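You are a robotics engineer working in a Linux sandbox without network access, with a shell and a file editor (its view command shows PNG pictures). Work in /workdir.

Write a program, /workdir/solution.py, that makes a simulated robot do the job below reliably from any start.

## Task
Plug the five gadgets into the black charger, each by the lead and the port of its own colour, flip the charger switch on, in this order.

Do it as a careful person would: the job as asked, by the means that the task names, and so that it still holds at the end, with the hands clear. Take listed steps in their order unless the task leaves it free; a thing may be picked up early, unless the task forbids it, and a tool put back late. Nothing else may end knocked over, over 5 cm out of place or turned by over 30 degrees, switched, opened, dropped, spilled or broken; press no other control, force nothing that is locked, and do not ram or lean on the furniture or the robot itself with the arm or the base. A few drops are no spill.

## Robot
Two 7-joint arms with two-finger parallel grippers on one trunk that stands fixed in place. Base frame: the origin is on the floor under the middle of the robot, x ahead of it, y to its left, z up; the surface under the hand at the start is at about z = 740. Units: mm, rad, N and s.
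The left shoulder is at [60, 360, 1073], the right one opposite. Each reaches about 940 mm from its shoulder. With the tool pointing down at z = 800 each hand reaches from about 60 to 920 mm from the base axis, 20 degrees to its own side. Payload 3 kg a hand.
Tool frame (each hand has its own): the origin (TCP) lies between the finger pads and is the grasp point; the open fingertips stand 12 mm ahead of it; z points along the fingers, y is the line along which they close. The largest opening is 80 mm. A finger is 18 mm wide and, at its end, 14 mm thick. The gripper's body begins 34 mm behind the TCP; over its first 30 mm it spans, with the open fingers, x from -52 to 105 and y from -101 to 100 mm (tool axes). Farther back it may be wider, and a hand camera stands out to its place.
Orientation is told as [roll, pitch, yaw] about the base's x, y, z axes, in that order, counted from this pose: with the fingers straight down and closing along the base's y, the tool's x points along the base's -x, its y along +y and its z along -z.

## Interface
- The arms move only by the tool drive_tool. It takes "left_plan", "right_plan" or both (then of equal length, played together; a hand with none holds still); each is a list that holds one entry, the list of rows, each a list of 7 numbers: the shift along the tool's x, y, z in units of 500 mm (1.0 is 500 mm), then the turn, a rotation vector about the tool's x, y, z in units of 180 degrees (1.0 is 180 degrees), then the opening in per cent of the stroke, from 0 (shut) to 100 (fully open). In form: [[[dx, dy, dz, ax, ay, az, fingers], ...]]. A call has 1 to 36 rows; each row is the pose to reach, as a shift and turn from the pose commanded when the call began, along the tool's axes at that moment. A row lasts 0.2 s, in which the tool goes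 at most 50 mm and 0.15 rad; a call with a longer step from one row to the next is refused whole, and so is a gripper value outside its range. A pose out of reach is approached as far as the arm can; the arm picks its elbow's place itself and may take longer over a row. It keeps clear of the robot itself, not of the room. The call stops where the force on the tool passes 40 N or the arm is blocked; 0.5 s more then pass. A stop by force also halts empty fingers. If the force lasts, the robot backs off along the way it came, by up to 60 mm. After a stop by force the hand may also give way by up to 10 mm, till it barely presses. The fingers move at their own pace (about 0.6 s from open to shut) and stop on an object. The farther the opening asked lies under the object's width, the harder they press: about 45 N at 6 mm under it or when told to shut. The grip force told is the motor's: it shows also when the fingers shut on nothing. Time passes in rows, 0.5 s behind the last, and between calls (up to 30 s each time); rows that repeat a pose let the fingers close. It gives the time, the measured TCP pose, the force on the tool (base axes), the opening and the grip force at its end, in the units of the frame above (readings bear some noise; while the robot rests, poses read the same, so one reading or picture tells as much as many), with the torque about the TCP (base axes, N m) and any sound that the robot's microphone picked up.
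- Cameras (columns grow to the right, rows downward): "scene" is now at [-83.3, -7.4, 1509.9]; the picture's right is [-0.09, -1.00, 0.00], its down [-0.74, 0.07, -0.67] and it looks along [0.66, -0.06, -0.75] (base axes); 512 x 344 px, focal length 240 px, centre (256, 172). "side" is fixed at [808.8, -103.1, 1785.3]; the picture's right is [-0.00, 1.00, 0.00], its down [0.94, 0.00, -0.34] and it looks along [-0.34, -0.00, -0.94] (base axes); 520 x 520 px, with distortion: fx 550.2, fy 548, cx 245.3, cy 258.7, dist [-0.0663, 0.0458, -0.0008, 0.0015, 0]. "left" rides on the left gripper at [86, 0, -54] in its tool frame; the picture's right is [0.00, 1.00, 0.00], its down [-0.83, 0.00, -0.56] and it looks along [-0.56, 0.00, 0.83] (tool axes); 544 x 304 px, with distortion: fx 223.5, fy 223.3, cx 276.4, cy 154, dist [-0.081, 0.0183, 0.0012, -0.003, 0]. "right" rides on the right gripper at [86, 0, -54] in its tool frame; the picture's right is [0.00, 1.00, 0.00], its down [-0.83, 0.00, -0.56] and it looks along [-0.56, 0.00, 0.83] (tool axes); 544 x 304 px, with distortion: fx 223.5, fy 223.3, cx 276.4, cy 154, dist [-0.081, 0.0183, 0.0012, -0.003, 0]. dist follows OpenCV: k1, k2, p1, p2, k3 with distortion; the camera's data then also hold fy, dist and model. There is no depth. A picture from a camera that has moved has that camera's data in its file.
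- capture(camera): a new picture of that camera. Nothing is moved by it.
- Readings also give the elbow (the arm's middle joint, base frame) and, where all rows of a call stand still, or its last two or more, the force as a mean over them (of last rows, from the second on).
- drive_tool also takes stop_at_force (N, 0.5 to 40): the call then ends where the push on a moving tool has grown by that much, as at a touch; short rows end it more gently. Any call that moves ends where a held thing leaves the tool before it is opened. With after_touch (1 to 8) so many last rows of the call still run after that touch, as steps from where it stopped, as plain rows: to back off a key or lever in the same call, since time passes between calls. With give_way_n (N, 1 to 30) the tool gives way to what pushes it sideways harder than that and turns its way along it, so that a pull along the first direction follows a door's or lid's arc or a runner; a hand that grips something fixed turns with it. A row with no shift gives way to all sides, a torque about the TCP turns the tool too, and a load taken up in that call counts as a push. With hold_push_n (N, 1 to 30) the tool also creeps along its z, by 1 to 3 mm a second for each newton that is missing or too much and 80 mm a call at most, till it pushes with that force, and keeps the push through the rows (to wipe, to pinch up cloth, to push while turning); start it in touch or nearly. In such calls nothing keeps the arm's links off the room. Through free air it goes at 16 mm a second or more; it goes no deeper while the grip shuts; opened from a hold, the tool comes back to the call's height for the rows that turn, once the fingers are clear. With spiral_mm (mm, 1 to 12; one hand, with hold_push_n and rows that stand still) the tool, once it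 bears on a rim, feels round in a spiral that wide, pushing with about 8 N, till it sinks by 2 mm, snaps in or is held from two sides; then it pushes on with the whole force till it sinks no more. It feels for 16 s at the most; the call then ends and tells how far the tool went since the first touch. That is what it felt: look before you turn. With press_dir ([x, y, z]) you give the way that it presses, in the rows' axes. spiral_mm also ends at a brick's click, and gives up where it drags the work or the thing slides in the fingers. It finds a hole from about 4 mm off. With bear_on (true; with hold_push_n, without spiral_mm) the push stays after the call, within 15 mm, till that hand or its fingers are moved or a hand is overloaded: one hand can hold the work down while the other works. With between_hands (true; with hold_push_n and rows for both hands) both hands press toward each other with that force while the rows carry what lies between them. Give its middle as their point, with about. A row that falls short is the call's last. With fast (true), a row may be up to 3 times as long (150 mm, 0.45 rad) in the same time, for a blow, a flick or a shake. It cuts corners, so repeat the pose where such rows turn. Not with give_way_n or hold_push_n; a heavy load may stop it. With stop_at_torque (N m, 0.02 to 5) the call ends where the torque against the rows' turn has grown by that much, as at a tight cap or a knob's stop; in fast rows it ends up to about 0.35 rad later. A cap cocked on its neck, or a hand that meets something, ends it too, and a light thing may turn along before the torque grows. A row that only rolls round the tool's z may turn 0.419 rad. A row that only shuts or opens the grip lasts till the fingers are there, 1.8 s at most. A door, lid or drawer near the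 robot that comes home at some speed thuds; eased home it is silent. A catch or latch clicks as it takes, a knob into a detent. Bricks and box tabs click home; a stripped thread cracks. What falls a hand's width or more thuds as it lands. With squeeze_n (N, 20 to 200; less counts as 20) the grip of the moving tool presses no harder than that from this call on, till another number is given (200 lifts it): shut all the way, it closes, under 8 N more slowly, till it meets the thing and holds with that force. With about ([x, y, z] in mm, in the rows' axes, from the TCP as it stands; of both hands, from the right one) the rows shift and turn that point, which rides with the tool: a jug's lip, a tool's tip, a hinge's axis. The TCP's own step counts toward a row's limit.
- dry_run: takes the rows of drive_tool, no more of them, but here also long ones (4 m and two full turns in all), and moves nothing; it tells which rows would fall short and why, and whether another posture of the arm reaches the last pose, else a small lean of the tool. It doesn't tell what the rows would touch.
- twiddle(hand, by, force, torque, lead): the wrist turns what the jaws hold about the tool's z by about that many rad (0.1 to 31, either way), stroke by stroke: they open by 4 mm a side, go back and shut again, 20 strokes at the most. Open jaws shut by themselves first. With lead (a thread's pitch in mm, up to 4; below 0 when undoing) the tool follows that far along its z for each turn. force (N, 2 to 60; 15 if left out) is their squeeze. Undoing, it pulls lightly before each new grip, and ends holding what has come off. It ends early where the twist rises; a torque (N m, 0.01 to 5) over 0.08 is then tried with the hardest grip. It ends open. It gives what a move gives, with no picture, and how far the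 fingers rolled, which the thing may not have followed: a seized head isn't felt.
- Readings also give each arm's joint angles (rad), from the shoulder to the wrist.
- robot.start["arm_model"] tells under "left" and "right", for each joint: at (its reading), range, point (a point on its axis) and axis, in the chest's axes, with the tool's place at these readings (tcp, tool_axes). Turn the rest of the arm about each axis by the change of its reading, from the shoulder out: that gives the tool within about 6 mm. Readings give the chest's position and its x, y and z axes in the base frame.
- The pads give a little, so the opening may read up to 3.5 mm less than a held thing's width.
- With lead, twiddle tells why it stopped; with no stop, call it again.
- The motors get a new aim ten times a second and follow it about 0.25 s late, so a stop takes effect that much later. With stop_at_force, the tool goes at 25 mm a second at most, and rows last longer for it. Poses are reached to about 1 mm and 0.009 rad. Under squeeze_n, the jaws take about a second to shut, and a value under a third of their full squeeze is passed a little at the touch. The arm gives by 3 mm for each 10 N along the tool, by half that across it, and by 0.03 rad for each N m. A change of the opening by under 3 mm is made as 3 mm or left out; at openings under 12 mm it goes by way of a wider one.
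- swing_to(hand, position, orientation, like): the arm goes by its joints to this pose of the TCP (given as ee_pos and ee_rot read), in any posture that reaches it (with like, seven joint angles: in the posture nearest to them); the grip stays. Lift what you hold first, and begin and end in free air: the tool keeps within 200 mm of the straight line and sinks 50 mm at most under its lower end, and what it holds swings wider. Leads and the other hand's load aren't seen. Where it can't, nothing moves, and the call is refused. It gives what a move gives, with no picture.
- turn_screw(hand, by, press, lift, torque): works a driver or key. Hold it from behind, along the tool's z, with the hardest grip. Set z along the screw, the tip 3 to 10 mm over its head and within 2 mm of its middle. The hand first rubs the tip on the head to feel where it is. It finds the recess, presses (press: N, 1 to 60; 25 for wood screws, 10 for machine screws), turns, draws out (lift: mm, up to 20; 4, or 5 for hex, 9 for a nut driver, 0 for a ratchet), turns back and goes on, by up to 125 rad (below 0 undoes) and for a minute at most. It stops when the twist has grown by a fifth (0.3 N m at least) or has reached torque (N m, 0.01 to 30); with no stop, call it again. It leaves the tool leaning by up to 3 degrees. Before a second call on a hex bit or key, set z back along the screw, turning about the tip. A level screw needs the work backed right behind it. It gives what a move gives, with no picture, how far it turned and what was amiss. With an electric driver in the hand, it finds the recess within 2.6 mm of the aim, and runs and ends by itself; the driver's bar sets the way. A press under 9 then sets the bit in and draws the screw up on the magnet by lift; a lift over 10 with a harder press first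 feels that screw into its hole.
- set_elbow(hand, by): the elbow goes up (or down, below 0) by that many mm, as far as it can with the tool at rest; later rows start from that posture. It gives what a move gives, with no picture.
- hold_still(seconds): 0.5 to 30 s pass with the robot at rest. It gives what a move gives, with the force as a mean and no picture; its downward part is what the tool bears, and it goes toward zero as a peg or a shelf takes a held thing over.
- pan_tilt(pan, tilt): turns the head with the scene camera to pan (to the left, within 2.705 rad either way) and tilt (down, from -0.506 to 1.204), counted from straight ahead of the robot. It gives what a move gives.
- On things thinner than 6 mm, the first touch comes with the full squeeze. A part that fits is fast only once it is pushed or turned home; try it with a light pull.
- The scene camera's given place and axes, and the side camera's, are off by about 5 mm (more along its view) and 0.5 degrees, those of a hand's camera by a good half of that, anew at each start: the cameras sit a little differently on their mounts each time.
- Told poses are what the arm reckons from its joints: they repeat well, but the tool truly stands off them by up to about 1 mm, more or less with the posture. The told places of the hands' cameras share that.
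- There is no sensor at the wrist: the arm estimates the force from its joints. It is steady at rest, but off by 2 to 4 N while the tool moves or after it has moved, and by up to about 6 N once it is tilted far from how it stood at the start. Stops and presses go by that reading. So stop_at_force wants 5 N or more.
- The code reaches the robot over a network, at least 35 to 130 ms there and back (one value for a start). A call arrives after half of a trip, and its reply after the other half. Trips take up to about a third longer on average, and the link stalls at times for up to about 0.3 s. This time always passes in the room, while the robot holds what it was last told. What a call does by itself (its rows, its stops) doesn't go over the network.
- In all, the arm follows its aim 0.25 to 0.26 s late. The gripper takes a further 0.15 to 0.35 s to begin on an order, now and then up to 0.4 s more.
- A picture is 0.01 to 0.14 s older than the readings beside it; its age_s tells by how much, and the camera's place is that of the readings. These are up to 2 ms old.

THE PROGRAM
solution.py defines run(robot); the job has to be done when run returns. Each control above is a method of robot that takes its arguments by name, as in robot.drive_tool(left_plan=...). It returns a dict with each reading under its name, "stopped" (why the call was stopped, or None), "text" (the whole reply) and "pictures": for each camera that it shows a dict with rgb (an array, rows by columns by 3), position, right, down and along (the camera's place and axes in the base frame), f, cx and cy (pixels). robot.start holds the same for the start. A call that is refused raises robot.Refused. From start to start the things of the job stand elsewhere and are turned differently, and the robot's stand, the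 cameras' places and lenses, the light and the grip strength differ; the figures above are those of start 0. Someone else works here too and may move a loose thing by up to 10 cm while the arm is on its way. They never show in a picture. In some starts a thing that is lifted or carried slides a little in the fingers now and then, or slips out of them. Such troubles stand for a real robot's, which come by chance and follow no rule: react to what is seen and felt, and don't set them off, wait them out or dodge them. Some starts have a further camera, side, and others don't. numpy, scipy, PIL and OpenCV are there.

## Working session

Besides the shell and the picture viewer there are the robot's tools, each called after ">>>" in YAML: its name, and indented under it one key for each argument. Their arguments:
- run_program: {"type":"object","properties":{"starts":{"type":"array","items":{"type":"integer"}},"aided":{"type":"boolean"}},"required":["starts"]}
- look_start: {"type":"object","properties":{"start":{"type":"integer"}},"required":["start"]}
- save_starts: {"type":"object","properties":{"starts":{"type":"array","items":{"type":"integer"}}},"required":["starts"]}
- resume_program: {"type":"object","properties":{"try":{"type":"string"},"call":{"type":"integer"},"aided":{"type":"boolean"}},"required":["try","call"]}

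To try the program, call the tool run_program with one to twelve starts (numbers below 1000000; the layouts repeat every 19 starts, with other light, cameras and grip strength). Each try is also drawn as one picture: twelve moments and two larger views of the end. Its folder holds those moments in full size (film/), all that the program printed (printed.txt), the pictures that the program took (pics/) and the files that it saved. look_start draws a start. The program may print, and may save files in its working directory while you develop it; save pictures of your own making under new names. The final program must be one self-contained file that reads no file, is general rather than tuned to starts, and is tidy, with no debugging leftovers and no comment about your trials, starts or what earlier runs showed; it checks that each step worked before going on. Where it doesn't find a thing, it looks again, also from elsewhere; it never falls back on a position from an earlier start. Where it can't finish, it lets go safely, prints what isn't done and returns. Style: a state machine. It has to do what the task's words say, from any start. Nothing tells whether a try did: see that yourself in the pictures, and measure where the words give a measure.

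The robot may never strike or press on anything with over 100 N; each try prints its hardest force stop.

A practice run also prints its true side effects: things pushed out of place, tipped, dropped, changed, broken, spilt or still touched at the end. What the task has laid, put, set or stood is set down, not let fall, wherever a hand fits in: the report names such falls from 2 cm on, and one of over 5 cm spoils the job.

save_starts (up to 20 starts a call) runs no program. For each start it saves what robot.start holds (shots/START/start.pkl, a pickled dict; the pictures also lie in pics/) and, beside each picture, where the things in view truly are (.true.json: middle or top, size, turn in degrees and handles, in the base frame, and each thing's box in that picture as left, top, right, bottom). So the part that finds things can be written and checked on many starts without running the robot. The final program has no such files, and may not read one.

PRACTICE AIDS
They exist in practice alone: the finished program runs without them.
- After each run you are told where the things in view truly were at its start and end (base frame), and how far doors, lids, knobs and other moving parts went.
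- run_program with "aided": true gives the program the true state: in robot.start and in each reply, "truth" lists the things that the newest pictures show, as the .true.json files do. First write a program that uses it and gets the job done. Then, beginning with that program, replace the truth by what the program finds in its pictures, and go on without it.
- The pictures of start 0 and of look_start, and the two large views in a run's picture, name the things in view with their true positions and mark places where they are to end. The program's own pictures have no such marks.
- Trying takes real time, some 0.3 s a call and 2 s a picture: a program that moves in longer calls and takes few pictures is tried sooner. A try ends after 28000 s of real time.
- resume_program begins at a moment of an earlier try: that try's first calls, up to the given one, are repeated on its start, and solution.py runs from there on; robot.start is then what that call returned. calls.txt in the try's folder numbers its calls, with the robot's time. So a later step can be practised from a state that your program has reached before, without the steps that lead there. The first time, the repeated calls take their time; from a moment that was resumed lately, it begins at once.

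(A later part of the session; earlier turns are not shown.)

>>> run_program:
  starts: [1007,1008,1011,1012,1013,1015,1017,1019,1021,1022,1023,1024]

```text
start 1007: the program ran to its end; ended at 1458 s after 859 calls; force stops 1, the hardest at 40 N; side effects: none; picture: runs/021_start1007/film.png
truly, at the start (base frame, mm): green lead middle [464.0, 207.0, 742.0]; green plug middle [389.0, 91.0, 746.0], turned -114.0 degrees; green plug middle [427.0, 74.0, 746.0], turned -141.0 degrees; red lead middle [559.0, 144.0, 743.0]; red plug middle [475.0, 4.0, 746.0], turned 163.0 degrees; red plug middle [510.0, -11.0, 746.0], turned -156.0 degrees; yellow lead middle [592.0, 23.0, 744.0]; yellow plug middle [591.0, -109.0, 746.0], turned -167.0 degrees; yellow plug middle [632.0, -106.0, 746.0], turned 178.0 degrees; blue lead middle [436.0, -293.0, 742.0]; blue plug middle [430.0, -145.0, 746.0], turned 44.0 degrees; blue plug middle [472.0, -150.0, 746.0], turned 70.0 degrees; pink lead middle [519.0, -335.0, 742.0]; pink plug middle [512.0, -212.0, 746.0], turned 58.0 degrees; pink plug middle [554.0, -216.0, 746.0], turned 52.0 degrees; charger switch middle [707.0, -120.0, 797.0], turned to -9.0 degrees (shut -9.0, open 9.0)
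truly, at the end (base frame, mm): green lead middle [546.0, -228.0, 758.0]; green plug middle [650.0, -126.0, 768.0], turned 154.0 degrees; green plug middle [660.0, -327.0, 768.0], turned -90.0 degrees; red lead middle [533.0, -273.0, 758.0]; red plug middle [650.0, -88.0, 768.0], turned 90.0 degrees; red plug middle [656.0, -463.0, 768.0], turned -1.0 degrees; yellow lead middle [540.0, -109.0, 757.0]; yellow plug middle [650.0, -12.0, 768.0], turned -90.0 degrees; yellow plug middle [666.0, -225.0, 768.0], turned -90.0 degrees; blue lead middle [528.0, 103.0, 748.0]; blue plug middle [647.0, 259.0, 767.0], turned -173.0 degrees; blue plug middle [650.0, -50.0, 768.0], turned -170.0 degrees; pink lead middle [546.0, 87.0, 752.0]; pink plug middle [650.0, 26.0, 768.0], turned -109.0 degrees; pink plug middle [660.0, 137.0, 768.0], turned -129.0 degrees; charger switch middle [708.0, -120.0, 797.0], turned to 9.0 degrees (shut -9.0, open 9.0)
truly, parts that move: charger switch turns from -9 (shut) to 9 (open) degrees: -9 at the start, -9 to 9 on the way, 9 at the end
547 The fingers didn't get the green plug alone.
586 The fingers didn't get the green plug alone.
859 All is plugged in and on.

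start 1008: the program ran to its end; ended at 1659 s after 1005 calls; force stops 0; side effects: none; picture: runs/021_start1008/film.png
truly, at the start (base frame, mm): green lead middle [412.0, 244.0, 742.0]; green plug middle [353.0, 119.0, 746.0], turned -107.0 degrees; green plug middle [393.0, 107.0, 746.0], turned -134.0 degrees; red lead middle [506.0, 321.0, 742.0]; red plug middle [465.0, 176.0, 746.0], turned -112.0 degrees; red plug middle [501.0, 156.0, 746.0], turned -164.0 degrees; yellow lead middle [549.0, 181.0, 742.0]; yellow plug middle [544.0, 45.0, 746.0], turned 83.0 degrees; yellow plug middle [581.0, 64.0, 746.0], turned -100.0 degrees; blue lead middle [494.0, -105.0, 746.0]; blue plug middle [440.0, 30.0, 746.0], turned -64.0 degrees; blue plug middle [481.0, 40.0, 746.0], turned 115.0 degrees; pink lead middle [455.0, -154.0, 742.0]; pink plug middle [485.0, -34.0, 746.0], turned -100.0 degrees; pink plug middle [523.0, -51.0, 746.0], turned 159.0 degrees; charger switch middle [707.0, -20.0, 797.0], turned to -9.0 degrees (shut -9.0, open 9.0)
truly, at the end (base frame, mm): green lead middle [543.0, -124.0, 751.0]; green plug middle [650.0, -26.0, 768.0], turned -141.0 degrees; green plug middle [660.0, -218.0, 768.0], turned -98.0 degrees; red lead middle [531.0, -167.0, 754.0]; red plug middle [650.0, 12.0, 768.0], turned -99.0 degrees; red plug middle [655.0, -367.0, 767.0], turned -179.0 degrees; yellow lead middle [559.0, -27.0, 754.0]; yellow plug middle [649.0, 88.0, 768.0], turned -153.0 degrees; yellow plug middle [666.0, -130.0, 768.0], turned 30.0 degrees; blue lead middle [573.0, 202.0, 754.0]; blue plug middle [650.0, 50.0, 768.0], turned -20.0 degrees; blue plug middle [648.0, 346.0, 768.0], turned 91.0 degrees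; pink lead middle [537.0, 173.0, 755.0]; pink plug middle [659.0, 230.0, 768.0], turned -29.0 degrees; pink plug middle [650.0, 126.0, 768.0], turned 90.0 degrees; charger switch middle [707.0, -20.0, 797.0], turned to 9.0 degrees (shut -9.0, open 9.0)
truly, parts that move: charger switch turns from -9 (shut) to 9 (open) degrees: -9 at the start, -9 to 9 on the way, 9 at the end
1005 All is plugged in and on.

start 1011: the program ran to its end; ended at 2206 s after 1360 calls; force stops 2, the hardest at 40 N; side effects: none; picture: runs/021_start1011/film.png
truly, at the start (base frame, mm): green lead middle [292.0, 130.0, 742.0]; green plug middle [317.0, -6.0, 746.0], turned -164.0 degrees; green plug middle [356.0, 8.0, 746.0], turned -158.0 degrees; red lead middle [485.0, 325.0, 742.0]; red plug middle [485.0, 162.0, 746.0], turned 114.0 degrees; red plug middle [527.0, 167.0, 746.0], turned -69.0 degrees; yellow lead middle [455.0, 173.0, 743.0]; yellow plug middle [483.0, 44.0, 746.0], turned -60.0 degrees; yellow plug middle [521.0, 60.0, 746.0], turned 48.0 degrees; blue lead middle [438.0, -250.0, 742.0]; blue plug middle [385.0, -112.0, 746.0], turned 63.0 degrees; blue plug middle [426.0, -103.0, 746.0], turned 89.0 degrees; pink lead middle [520.0, -165.0, 742.0]; pink plug middle [540.0, -43.0, 746.0], turned 46.0 degrees; pink plug middle [580.0, -57.0, 746.0], turned 40.0 degrees; charger switch middle [657.0, -70.0, 797.0], turned to -9.0 degrees (shut -9.0, open 9.0)
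truly, at the end (base frame, mm): green lead middle [499.0, -182.0, 756.0]; green plug middle [600.0, -76.0, 768.0], turned -114.0 degrees; green plug middle [610.0, -273.0, 768.0], turned -145.0 degrees; red lead middle [481.0, -211.0, 768.0]; red plug middle [600.0, -38.0, 768.0], turned -137.0 degrees; red plug middle [606.0, -388.0, 767.0], turned -90.0 degrees; yellow lead middle [514.0, -75.0, 753.0]; yellow plug middle [599.0, 38.0, 768.0], turned -175.0 degrees; yellow plug middle [615.0, -172.0, 767.0], turned -146.0 degrees; blue lead middle [472.0, 138.0, 749.0]; blue plug middle [597.0, 286.0, 768.0], turned -138.0 degrees; blue plug middle [600.0, 0.0, 768.0], turned -149.0 degrees; pink lead middle [486.0, 134.0, 752.0]; pink plug middle [610.0, 183.0, 768.0], turned -165.0 degrees; pink plug middle [599.0, 76.0, 767.0], turned -175.0 degrees; charger switch middle [657.0, -70.0, 797.0], turned to 9.0 degrees (shut -9.0, open 9.0)
truly, parts that move: charger switch turns from -9 (shut) to 9 (open) degrees: -9 at the start, -9 to 9 on the way, 9 at the end
434 The plug doesn't go into the blue gadget.
486 The blue plug won't lie free.
550 The ring of the blue gadget isn't where it was.
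1019 The plug doesn't go into the red gadget.
1045 The ring of the red gadget isn't where it was.
1122 The red plug won't lie free.
1176 The red plug isn't where it was.
1197 The fingers have no room at the red plug.
1231 The fingers have no room at the red plug.
1265 The fingers have no room at the red plug.
1360 All is plugged in and on.

start 1012: the program ran to its end; ended at 1699 s after 1003 calls; force stops 2, the hardest at 40 N; side effects: none; picture: runs/021_start1012/film.png
truly, at the start (base frame, mm): green lead middle [409.0, 245.0, 742.0]; green plug middle [359.0, 116.0, 746.0], turned 80.0 degrees; green plug middle [400.0, 107.0, 746.0], turned -128.0 degrees; red lead middle [414.0, 160.0, 744.0]; red plug middle [430.0, 1.0, 746.0], turned -159.0 degrees; red plug middle [470.0, 11.0, 746.0], turned -99.0 degrees; yellow lead middle [517.0, 142.0, 742.0]; yellow plug middle [519.0, 9.0, 746.0], turned -100.0 degrees; yellow plug middle [561.0, 17.0, 746.0], turned -107.0 degrees; blue lead middle [385.0, -229.0, 742.0]; blue plug middle [422.0, -85.0, 746.0], turned 27.0 degrees; blue plug middle [461.0, -102.0, 746.0], turned 54.0 degrees; pink lead middle [584.0, -220.0, 742.0]; pink plug middle [508.0, -123.0, 746.0], turned 93.0 degrees; pink plug middle [545.0, -103.0, 746.0], turned 87.0 degrees; charger switch middle [707.0, -70.0, 797.0], turned to -9.0 degrees (shut -9.0, open 9.0)
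truly, at the end (base frame, mm): green lead middle [545.0, -180.0, 751.0]; green plug middle [650.0, -76.0, 768.0], turned -121.0 degrees; green plug middle [660.0, -282.0, 768.0], turned 110.0 degrees; red lead middle [528.0, -216.0, 757.0]; red plug middle [650.0, -38.0, 768.0], turned -122.0 degrees; red plug middle [656.0, -404.0, 768.0], turned -133.0 degrees; yellow lead middle [558.0, -76.0, 753.0]; yellow plug middle [650.0, 38.0, 768.0], turned -108.0 degrees; yellow plug middle [666.0, -186.0, 769.0], turned -7.0 degrees; blue lead middle [530.0, 149.0, 748.0]; blue plug middle [648.0, 310.0, 768.0], turned -119.0 degrees; blue plug middle [650.0, 0.0, 768.0], turned -175.0 degrees; pink lead middle [537.0, 135.0, 753.0]; pink plug middle [660.0, 198.0, 768.0], turned 171.0 degrees; pink plug middle [650.0, 76.0, 768.0], turned 179.0 degrees; charger switch middle [707.0, -70.0, 797.0], turned to 9.0 degrees (shut -9.0, open 9.0)
truly, parts that move: charger switch turns from -9 (shut) to 9 (open) degrees: -9 at the start, -9 to 9 on the way, 9 at the end
226 The right hand was stopped on its way.
1003 All is plugged in and on.

start 1013: the program ran to its end; ended at 1215 s after 749 calls; force stops 0; side effects: none; picture: runs/021_start1013/film.png
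truly, at the start (base frame, mm): green lead middle [429.0, 340.0, 740.0]; green plug middle [472.0, 209.0, 746.0], turned -133.0 degrees; green plug middle [509.0, 228.0, 746.0], turned -153.0 degrees; red lead middle [614.0, 234.0, 743.0]; red plug middle [522.0, 99.0, 746.0], turned 142.0 degrees; red plug middle [560.0, 82.0, 746.0], turned -176.0 degrees; yellow lead middle [671.0, 229.0, 743.0]; yellow plug middle [637.0, 102.0, 746.0], turned -27.0 degrees; yellow plug middle [677.0, 96.0, 746.0], turned 33.0 degrees; blue lead middle [573.0, -141.0, 743.0]; blue plug middle [517.0, -3.0, 746.0], turned -163.0 degrees; blue plug middle [558.0, 6.0, 746.0], turned -168.0 degrees; pink lead middle [634.0, -149.0, 743.0]; pink plug middle [633.0, -28.0, 746.0], turned 14.0 degrees; pink plug middle [674.0, -31.0, 746.0], turned -28.0 degrees; charger switch middle [807.0, -20.0, 797.0], turned to -9.0 degrees (shut -9.0, open 9.0)
truly, at the end (base frame, mm): green lead middle [632.0, -128.0, 754.0]; green plug middle [750.0, -26.0, 768.0], turned 18.0 degrees; green plug middle [760.0, -255.0, 769.0], turned -90.0 degrees; red lead middle [644.0, -150.0, 755.0]; red plug middle [750.0, 12.0, 768.0], turned 90.0 degrees; red plug middle [756.0, -355.0, 768.0], turned -150.0 degrees; yellow lead middle [656.0, -26.0, 757.0]; yellow plug middle [750.0, 88.0, 768.0], turned -102.0 degrees; yellow plug middle [765.0, -126.0, 769.0], turned -1.0 degrees; blue lead middle [659.0, 182.0, 750.0]; blue plug middle [750.0, 50.0, 768.0], turned 145.0 degrees; blue plug middle [748.0, 340.0, 768.0], turned 177.0 degrees; pink lead middle [671.0, 130.0, 752.0]; pink plug middle [750.0, 126.0, 768.0], turned -90.0 degrees; pink plug middle [760.0, 229.0, 768.0], turned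 -98.0 degrees; charger switch middle [807.0, -20.0, 797.0], turned to 9.0 degrees (shut -9.0, open 9.0)
truly, parts that move: charger switch turns from -9 (shut) to 9 (open) degrees: -9 at the start, -9 to 9 on the way, 9 at the end
749 All is plugged in and on.

start 1015: the program ran to its end; ended at 1679 s after 1014 calls; force stops 0; side effects: none; picture: runs/021_start1015/film.png
truly, at the start (base frame, mm): green lead middle [458.0, 305.0, 742.0]; green plug middle [445.0, 167.0, 746.0], turned -86.0 degrees; green plug middle [487.0, 170.0, 746.0], turned -113.0 degrees; red lead middle [585.0, 352.0, 742.0]; red plug middle [569.0, 189.0, 746.0], turned -134.0 degrees; red plug middle [611.0, 191.0, 746.0], turned -74.0 degrees; yellow lead middle [695.0, 200.0, 742.0]; yellow plug middle [645.0, 85.0, 746.0], turned -116.0 degrees; yellow plug middle [682.0, 65.0, 746.0], turned 111.0 degrees; blue lead middle [494.0, -87.0, 742.0]; blue plug middle [529.0, 57.0, 746.0], turned 28.0 degrees; blue plug middle [568.0, 41.0, 746.0], turned 55.0 degrees; pink lead middle [689.0, -236.0, 742.0]; pink plug middle [617.0, -141.0, 746.0], turned 111.0 degrees; pink plug middle [651.0, -116.0, 746.0], turned -108.0 degrees; charger switch middle [807.0, -20.0, 797.0], turned to -9.0 degrees (shut -9.0, open 9.0)
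truly, at the end (base frame, mm): green lead middle [646.0, -127.0, 762.0]; green plug middle [750.0, -26.0, 768.0], turned 90.0 degrees; green plug middle [760.0, -228.0, 768.0], turned -110.0 degrees; red lead middle [631.0, -166.0, 753.0]; red plug middle [750.0, 12.0, 768.0], turned 171.0 degrees; red plug middle [756.0, -370.0, 768.0], turned -146.0 degrees; yellow lead middle [659.0, -40.0, 772.0]; yellow plug middle [749.0, 87.0, 768.0], turned -88.0 degrees; yellow plug middle [766.0, -125.0, 768.0], turned -90.0 degrees; blue lead middle [695.0, 208.0, 751.0]; blue plug middle [750.0, 50.0, 768.0], turned 0.0 degrees; blue plug middle [748.0, 367.0, 768.0], turned 76.0 degrees; pink lead middle [637.0, 192.0, 751.0]; pink plug middle [760.0, 237.0, 768.0], turned -143.0 degrees; pink plug middle [750.0, 126.0, 768.0], turned -177.0 degrees; charger switch middle [807.0, -20.0, 797.0], turned to 9.0 degrees (shut -9.0, open 9.0)
truly, parts that move: charger switch turns from -9 (shut) to 9 (open) degrees: -9 at the start, -9 to 9 on the way, 9 at the end
515 The fingers didn't get the green plug alone.
774 The yellow plug won't lie free.
785 The right hand was stopped on its way.
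1014 All is plugged in and on.

start 1017: the program ran to its end; ended at 2123 s after 1467 calls; force stops 0; side effects: none; picture: runs/021_start1017/film.png
truly, at the start (base frame, mm): green lead middle [452.0, 301.0, 742.0]; green plug middle [477.0, 165.0, 746.0], turned -145.0 degrees; green plug middle [517.0, 178.0, 746.0], turned -135.0 degrees; red lead middle [672.0, 433.0, 743.0]; red plug middle [635.0, 276.0, 746.0], turned -146.0 degrees; red plug middle [675.0, 270.0, 746.0], turned -49.0 degrees; yellow lead middle [662.0, 335.0, 743.0]; yellow plug middle [656.0, 201.0, 746.0], turned -173.0 degrees; yellow plug middle [698.0, 207.0, 746.0], turned 166.0 degrees; blue lead middle [472.0, -96.0, 742.0]; blue plug middle [536.0, 37.0, 746.0], turned 32.0 degrees; blue plug middle [571.0, 14.0, 746.0], turned 81.0 degrees; pink lead middle [583.0, -58.0, 742.0]; pink plug middle [624.0, 58.0, 746.0], turned 35.0 degrees; pink plug middle [661.0, 38.0, 746.0], turned 27.0 degrees; charger switch middle [807.0, 30.0, 797.0], turned to -9.0 degrees (shut -9.0, open 9.0)
truly, at the end (base frame, mm): green lead middle [562.0, 676.0, 742.0]; green plug middle [718.0, 664.0, 746.0], turned 176.0 degrees; green plug middle [666.0, 699.0, 746.0], turned 30.0 degrees; red lead middle [633.0, -99.0, 753.0]; red plug middle [750.0, 62.0, 768.0], turned 170.0 degrees; red plug middle [756.0, -307.0, 768.0], turned -95.0 degrees; yellow lead middle [655.0, 17.0, 760.0]; yellow plug middle [749.0, 138.0, 768.0], turned -96.0 degrees; yellow plug middle [765.0, -83.0, 769.0], turned -90.0 degrees; blue lead middle [627.0, 248.0, 750.0]; blue plug middle [748.0, 411.0, 768.0], turned 104.0 degrees; blue plug middle [750.0, 100.0, 768.0],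 turned 128.0 degrees; pink lead middle [724.0, 201.0, 761.0]; pink plug middle [748.0, 177.0, 767.0], turned -92.0 degrees; pink plug middle [760.0, 293.0, 768.0], turned -105.0 degrees; charger switch middle [807.0, 30.0, 797.0], turned to -9.0 degrees (shut -9.0, open 9.0)
truly, parts that move: charger switch turns from -9 (shut) to 9 (open) degrees: -9 at the start, -9 to -9 on the way, -9 at the end
714 The fingers have no room at the yellow plug.
771 The yellow plug won't lie free.
993 No green plug shows.
1009 No green plug shows.
1025 No green plug shows.
1041 No green plug shows.
1058 No green plug shows.
1074 No green plug shows.
1091 No green plug shows.
1108 No green plug shows.
1125 No green plug shows.
1142 No green plug shows.
1159 No green plug shows.
1176 No green plug shows.
1193 No green plug shows.
1210 No green plug shows.
1227 No green plug shows.
1244 No green plug shows.
1261 No green plug shows.
1278 No green plug shows.
1295 No green plug shows.
1312 No green plug shows.
1329 No green plug shows.
1346 No green plug shows.
1363 No green plug shows.
1380 No green plug shows.
1397 No green plug shows.
1414 No green plug shows.
1431 No green plug shows.
1448 No green plug shows.
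1465 No green plug shows.
1467 Not done: the green port of the charger has no plug in it; the green gadget has no plug in it; the charger isn't switched on.

start 1019: the program ran to its end; ended at 3509 s after 1968 calls; force stops 1, the hardest at 40 N; side effects: none; picture: runs/021_start1019/film.png
truly, at the start (base frame, mm): green lead middle [432.0, 402.0, 742.0]; green plug middle [391.0, 269.0, 746.0], turned -98.0 degrees; green plug middle [433.0, 263.0, 746.0], turned -125.0 degrees; red lead middle [475.0, 299.0, 742.0]; red plug middle [439.0, 137.0, 746.0], turned 178.0 degrees; red plug middle [480.0, 141.0, 746.0], turned -100.0 degrees; yellow lead middle [617.0, 317.0, 742.0]; yellow plug middle [572.0, 207.0, 746.0], turned -104.0 degrees; yellow plug middle [606.0, 182.0, 746.0], turned 129.0 degrees; blue lead middle [363.0, -137.0, 742.0]; blue plug middle [369.0, 11.0, 746.0], turned 39.0 degrees; blue plug middle [411.0, 3.0, 746.0], turned 66.0 degrees; pink lead middle [586.0, -175.0, 742.0]; pink plug middle [586.0, -52.0, 746.0], turned 55.0 degrees; pink plug middle [627.0, -59.0, 746.0], turned 49.0 degrees; charger switch middle [707.0, 30.0, 797.0], turned to -9.0 degrees (shut -9.0, open 9.0)
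truly, at the end (base frame, mm): green lead middle [551.0, -81.0, 751.0]; green plug middle [650.0, 24.0, 768.0], turned -180.0 degrees; green plug middle [660.0, -177.0, 768.0], turned -166.0 degrees; red lead middle [540.0, -111.0, 752.0]; red plug middle [649.0, 62.0, 768.0], turned -148.0 degrees; red plug middle [656.0, -293.0, 768.0], turned -99.0 degrees; yellow lead middle [646.0, -22.0, 770.0]; yellow plug middle [663.0, -71.0, 769.0], turned -160.0 degrees; yellow plug middle [649.0, 137.0, 768.0], turned 92.0 degrees; blue lead middle [560.0, 244.0, 766.0]; blue plug middle [650.0, 100.0, 768.0], turned 173.0 degrees; blue plug middle [648.0, 405.0, 768.0], turned -99.0 degrees; pink lead middle [569.0, 105.0, 760.0]; pink plug middle [649.0, 175.0, 768.0], turned 55.0 degrees; pink plug middle [636.0, 206.0, 767.0], turned -102.0 degrees; charger switch middle [707.0, 30.0, 797.0], turned to 9.0 degrees (shut -9.0, open 9.0)
truly, parts that move: charger switch turns from -9 (shut) to 9 (open) degrees: -9 at the start, -9 to 9 on the way, 9 at the end
257 The blue plug isn't where it was.
313 The fingers didn't get the blue plug alone.
329 The fingers have no room at the blue plug.
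372 The fingers didn't get the blue plug alone.
414 The blue plug isn't where it was.
427 The fingers have no room at the blue plug.
507 The blue plug won't lie free.
588 The fingers have no room at the pink plug.
658 The fingers have no room at the yellow plug.
694 The left hand was stopped on its way.
791 The yellow plug won't lie free.
907 The plug doesn't go into the yellow port of the charger.
935 The yellow plug won't lie free.
1015 The yellow plug won't lie free.
1124 The plug doesn't go into the yellow port of the charger.
1136 The yellow plug isn't where it was.
1381 The fingers have no room at the blue plug.
1448 A blue plug is hard to get at.
1579 The yellow plug isn't where it was.
1601 The fingers didn't get the yellow plug alone.
1637 The fingers didn't get the yellow plug alone.
1671 The fingers didn't get the yellow plug alone.
1728 The fingers didn't get the yellow plug alone.
1739 The right hand was stopped on its way.
1812 The yellow plug won't lie free.
1850 The fingers didn't get the yellow plug alone.
1968 All is plugged in and on.

start 1021: the program ran to its end; ended at 1998 s after 1234 calls; force stops 0; side effects: none; picture: runs/021_start1021/film.png
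truly, at the start (base frame, mm): green lead middle [413.0, 293.0, 743.0]; green plug middle [432.0, 155.0, 746.0], turned -82.0 degrees; green plug middle [467.0, 169.0, 746.0], turned -72.0 degrees; red lead middle [389.0, 200.0, 739.0]; red plug middle [465.0, 56.0, 746.0], turned -148.0 degrees; red plug middle [499.0, 80.0, 746.0], turned -148.0 degrees; yellow lead middle [491.0, 163.0, 742.0]; yellow plug middle [554.0, 43.0, 746.0], turned -157.0 degrees; yellow plug middle [585.0, 71.0, 746.0], turned -40.0 degrees; blue lead middle [372.0, -181.0, 737.0]; blue plug middle [429.0, -44.0, 746.0], turned 125.0 degrees; blue plug middle [465.0, -66.0, 746.0], turned 153.0 degrees; pink lead middle [613.0, -163.0, 742.0]; pink plug middle [542.0, -62.0, 746.0], turned 90.0 degrees; pink plug middle [580.0, -44.0, 746.0], turned 84.0 degrees; charger switch middle [757.0, -70.0, 797.0], turned to -9.0 degrees (shut -9.0, open 9.0)
truly, at the end (base frame, mm): green lead middle [588.0, -148.0, 758.0]; green plug middle [700.0, -76.0, 768.0], turned -127.0 degrees; green plug middle [710.0, -269.0, 768.0], turned 11.0 degrees; red lead middle [605.0, -220.0, 750.0]; red plug middle [700.0, -38.0, 768.0], turned -166.0 degrees; red plug middle [706.0, -393.0, 768.0], turned -102.0 degrees; yellow lead middle [606.0, -75.0, 753.0]; yellow plug middle [700.0, 38.0, 768.0], turned -90.0 degrees; yellow plug middle [716.0, -180.0, 768.0], turned -147.0 degrees; blue lead middle [594.0, 130.0, 760.0]; blue plug middle [699.0, 0.0, 767.0], turned -159.0 degrees; blue plug middle [691.0, 278.0, 768.0], turned 103.0 degrees; pink lead middle [587.0, 136.0, 756.0]; pink plug middle [710.0, 206.0, 768.0], turned -152.0 degrees; pink plug middle [700.0, 76.0, 768.0], turned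 -119.0 degrees; charger switch middle [757.0, -70.0, 797.0], turned to 9.0 degrees (shut -9.0, open 9.0)
truly, parts that move: charger switch turns from -9 (shut) to 9 (open) degrees: -9 at the start, -9 to 9 on the way, 9 at the end
414 The blue plug isn't where it was.
432 The blue plug isn't where it was.
502 The blue plug won't lie free.
580 The blue plug won't lie free.
657 The blue plug won't lie free.
1234 All is plugged in and on.

start 1022: the program ran to its end; ended at 1457 s after 922 calls; force stops 1, the hardest at 40 N; side effects: none; picture: runs/021_start1022/film.png
truly, at the start (base frame, mm): green lead middle [333.0, 186.0, 742.0]; green plug middle [334.0, 48.0, 746.0], turned -81.0 degrees; green plug middle [375.0, 54.0, 746.0], turned -108.0 degrees; red lead middle [424.0, 302.0, 742.0]; red plug middle [436.0, 140.0, 746.0], turned -124.0 degrees; red plug middle [477.0, 148.0, 746.0], turned -83.0 degrees; yellow lead middle [509.0, 140.0, 742.0]; yellow plug middle [445.0, 21.0, 746.0], turned -152.0 degrees; yellow plug middle [486.0, 12.0, 746.0], turned -128.0 degrees; blue lead middle [436.0, -344.0, 742.0]; blue plug middle [397.0, -201.0, 746.0], turned 57.0 degrees; blue plug middle [438.0, -196.0, 746.0], turned 83.0 degrees; pink lead middle [471.0, -234.0, 742.0]; pink plug middle [466.0, -109.0, 746.0], turned -59.0 degrees; pink plug middle [502.0, -131.0, 746.0], turned 99.0 degrees; charger switch middle [657.0, -70.0, 797.0], turned to -9.0 degrees (shut -9.0, open 9.0)
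truly, at the end (base frame, mm): green lead middle [492.0, -174.0, 751.0]; green plug middle [600.0, -76.0, 768.0], turned -133.0 degrees; green plug middle [610.0, -270.0, 768.0], turned 122.0 degrees; red lead middle [486.0, -207.0, 753.0]; red plug middle [600.0, -38.0, 768.0], turned 100.0 degrees; red plug middle [606.0, -412.0, 768.0], turned -105.0 degrees; yellow lead middle [513.0, -76.0, 751.0]; yellow plug middle [600.0, 38.0, 768.0], turned -117.0 degrees; yellow plug middle [616.0, -179.0, 768.0], turned 136.0 degrees; blue lead middle [474.0, 149.0, 753.0]; blue plug middle [598.0, 275.0, 768.0], turned -150.0 degrees; blue plug middle [600.0, 0.0, 768.0], turned -168.0 degrees; pink lead middle [492.0, 102.0, 753.0]; pink plug middle [610.0, 181.0, 768.0], turned -153.0 degrees; pink plug middle [600.0, 76.0, 768.0], turned -126.0 degrees; charger switch middle [657.0, -70.0, 797.0], turned to 9.0 degrees (shut -9.0, open 9.0)
truly, parts that move: charger switch turns from -9 (shut) to 9 (open) degrees: -9 at the start, -9 to 9 on the way, 9 at the end
667 The left hand was stopped on its way.
813 The fingers have no room at the red plug.
922 All is plugged in and on.

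start 1023: the program ran to its end; ended at 2481 s after 1591 calls; force stops 1, the hardest at 40 N; side effects: none; picture: runs/021_start1023/film.png
truly, at the start (base frame, mm): green lead middle [321.0, 261.0, 738.0]; green plug middle [365.0, 130.0, 746.0], turned -126.0 degrees; green plug middle [402.0, 149.0, 746.0], turned -162.0 degrees; red lead middle [512.0, 302.0, 742.0]; red plug middle [488.0, 161.0, 746.0], turned -97.0 degrees; red plug middle [524.0, 139.0, 746.0], turned 136.0 degrees; yellow lead middle [602.0, 179.0, 742.0]; yellow plug middle [570.0, 65.0, 746.0], turned -91.0 degrees; yellow plug middle [606.0, 44.0, 746.0], turned 115.0 degrees; blue lead middle [460.0, -118.0, 742.0]; blue plug middle [455.0, 23.0, 746.0], turned 65.0 degrees; blue plug middle [496.0, 28.0, 746.0], turned -129.0 degrees; pink lead middle [500.0, -256.0, 742.0]; pink plug middle [520.0, -135.0, 746.0], turned 45.0 degrees; pink plug middle [560.0, -148.0, 746.0], turned 39.0 degrees; charger switch middle [707.0, -70.0, 797.0], turned to -9.0 degrees (shut -9.0, open 9.0)
truly, at the end (base frame, mm): green lead middle [580.0, -178.0, 755.0]; green plug middle [650.0, -76.0, 768.0], turned -132.0 degrees; green plug middle [659.0, -295.0, 768.0], turned -24.0 degrees; red lead middle [567.0, -64.0, 762.0]; red plug middle [650.0, 76.0, 767.0], turned 180.0 degrees; red plug middle [649.0, -38.0, 769.0], turned -4.0 degrees; yellow lead middle [555.0, -64.0, 758.0]; yellow plug middle [650.0, 38.0, 768.0], turned -38.0 degrees; yellow plug middle [666.0, -172.0, 768.0], turned -81.0 degrees; blue lead middle [594.0, 36.0, 767.0]; blue plug middle [649.0, 0.0, 767.0], turned 90.0 degrees; blue plug middle [642.0, 234.0, 768.0], turned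 125.0 degrees; pink lead middle [595.0, -20.0, 762.0]; pink plug middle [586.0, 41.0, 747.0], turned 138.0 degrees; pink plug middle [657.0, 125.0, 768.0], turned 78.0 degrees; charger switch middle [707.0, -70.0, 797.0], turned to -9.0 degrees (shut -9.0, open 9.0)
truly, parts that move: charger switch turns from -9 (shut) to 9 (open) degrees: -9 at the start, -9 to -9 on the way, -9 at the end
104 The yellow gadget didn't slide.
164 The yellow gadget didn't slide.
636 The blue plug won't lie free.
792 The fingers have no room at the pink plug.
967 The green plug won't lie free.
1054 it found no way there; nothing moved
1140 The red plug isn't where it was.
1157 The red plug isn't where it was.
1171 No red plug shows.
1193 The red plug isn't where it was.
1202 The red plug isn't where it was.
1211 The red plug isn't where it was.
1228 The red plug isn't where it was.
1342 The red plug isn't where it was.
1352 The red plug isn't where it was.
1361 The red plug isn't where it was.
1376 No red plug shows.
1396 The red plug isn't where it was.
1408 The red plug isn't where it was.
1426 The red plug isn't where it was.
1436 The red plug isn't where it was.
1451 No red plug shows.
1478 No red plug shows.
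1489 The left hand was stopped on its way.
1539 The red plug isn't where it was.
1550 The red plug isn't where it was.
1560 The red plug isn't where it was.
1570 The red plug isn't where it was.
1580 The red plug isn't where it was.
1589 The red plug isn't where it was.
1591 Not done: the red gadget has no plug in it; the charger isn't switched on.

start 1024: the program ran to its end; ended at 2472 s after 1439 calls; force stops 1, the hardest at 40 N; side effects: none; picture: runs/021_start1024/film.png
truly, at the start (base frame, mm): green lead middle [394.0, 252.0, 742.0]; green plug middle [390.0, 113.0, 746.0], turned -83.0 degrees; green plug middle [431.0, 118.0, 746.0], turned -110.0 degrees; red lead middle [497.0, 282.0, 742.0]; red plug middle [474.0, 121.0, 746.0], turned -136.0 degrees; red plug middle [516.0, 120.0, 746.0], turned -77.0 degrees; yellow lead middle [605.0, 226.0, 742.0]; yellow plug middle [570.0, 106.0, 746.0], turned -103.0 degrees; yellow plug middle [609.0, 90.0, 746.0], turned 116.0 degrees; blue lead middle [376.0, -227.0, 742.0]; blue plug middle [437.0, -92.0, 746.0], turned 27.0 degrees; blue plug middle [473.0, -114.0, 746.0], turned 52.0 degrees; pink lead middle [527.0, -214.0, 742.0]; pink plug middle [513.0, -92.0, 746.0], turned 62.0 degrees; pink plug middle [555.0, -94.0, 746.0], turned 56.0 degrees; charger switch middle [707.0, -20.0, 797.0], turned to -9.0 degrees (shut -9.0, open 9.0)
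truly, at the end (base frame, mm): green lead middle [550.0, -142.0, 751.0]; green plug middle [650.0, -26.0, 768.0], turned -131.0 degrees; green plug middle [660.0, -258.0, 768.0], turned 98.0 degrees; red lead middle [559.0, -191.0, 779.0]; red plug middle [650.0, 12.0, 768.0], turned -144.0 degrees; red plug middle [656.0, -367.0, 768.0], turned -90.0 degrees; yellow lead middle [540.0, -20.0, 749.0]; yellow plug middle [666.0, -120.0, 768.0], turned 170.0 degrees; yellow plug middle [650.0, 88.0, 768.0], turned -162.0 degrees; blue lead middle [584.0, 185.0, 758.0]; blue plug middle [650.0, 50.0, 768.0], turned -8.0 degrees; blue plug middle [647.0, 334.0, 768.0], turned -11.0 degrees; pink lead middle [536.0, 183.0, 752.0]; pink plug middle [660.0, 230.0, 768.0], turned 165.0 degrees; pink plug middle [650.0, 126.0, 768.0], turned 178.0 degrees; charger switch middle [707.0, -20.0, 797.0], turned to 9.0 degrees (shut -9.0, open 9.0)
truly, parts that move: charger switch turns from -9 (shut) to 9 (open) degrees: -9 at the start, -9 to 9 on the way, 9 at the end
522 The blue plug won't lie free.
597 The blue plug won't lie free.
692 The fingers didn't get the blue plug alone.
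744 The fingers didn't get the blue plug alone.
953 The yellow plug won't lie free.
1212 The red plug isn't where it was.
1278 The red plug won't lie free.
1307 The red plug isn't where it was.
1326 The fingers didn't get the red plug alone.
1362 The fingers didn't get the red plug alone.
1439 All is plugged in and on.
```

```bash
cd /workdir && ls && wc -l src/*.py && ls tries 2>/dev/null | tail -15
```

```text
build.sh
cam.py
col.py
core.py
d1.py
d2.py
d3.py
dev.py
e1.py
e2.py
e3.py
e4.py
ed.py
hook.py
ins.py
lib0.py
m1.py
m2.py
mk.sh
mont.py
p1.py
p2.py
p3.py
p4.py
pics
pk.py
rooms.pkl
rooms19.pkl
runs
shots
show.py
solution.py
src
src_v14
src_v15
src_v16
src_v17
src_v18
src_v20
src_v21
start0
t1.py
t10.py
t11.py
t12.py
t13.py
t14.py
t15.py
t16.py
t17.py
t18.py
t19.py
t2.py
t20.py
t21.py
t22.py
t23.py
t24.py
t25.py
t26.py
t27.py
t28.py
t29.py
t3.py
t30.py
t31.py
t32.py
t33.py
t34.py
t35.py
t36.py
t37.py
t38.py
t39.py
t4.py
t40.py
t41.py
t42.py
t43.py
t44.py
t45.py
t46.py
t47.py
t5.py
t6.py
t7.py
t8.py
t9.py
tl.py
top.py
v
vw.py
x5.pkl
    29 src/a_head.py
    72 src/b_geom.py
    79 src/c_shapes.py
   260 src/d_view.py
   156 src/e_fit.py
   221 src/f_arm.py
   304 src/g_room.py
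   398 src/h_plan.py
   600 src/i_job.py
  2119 total
```

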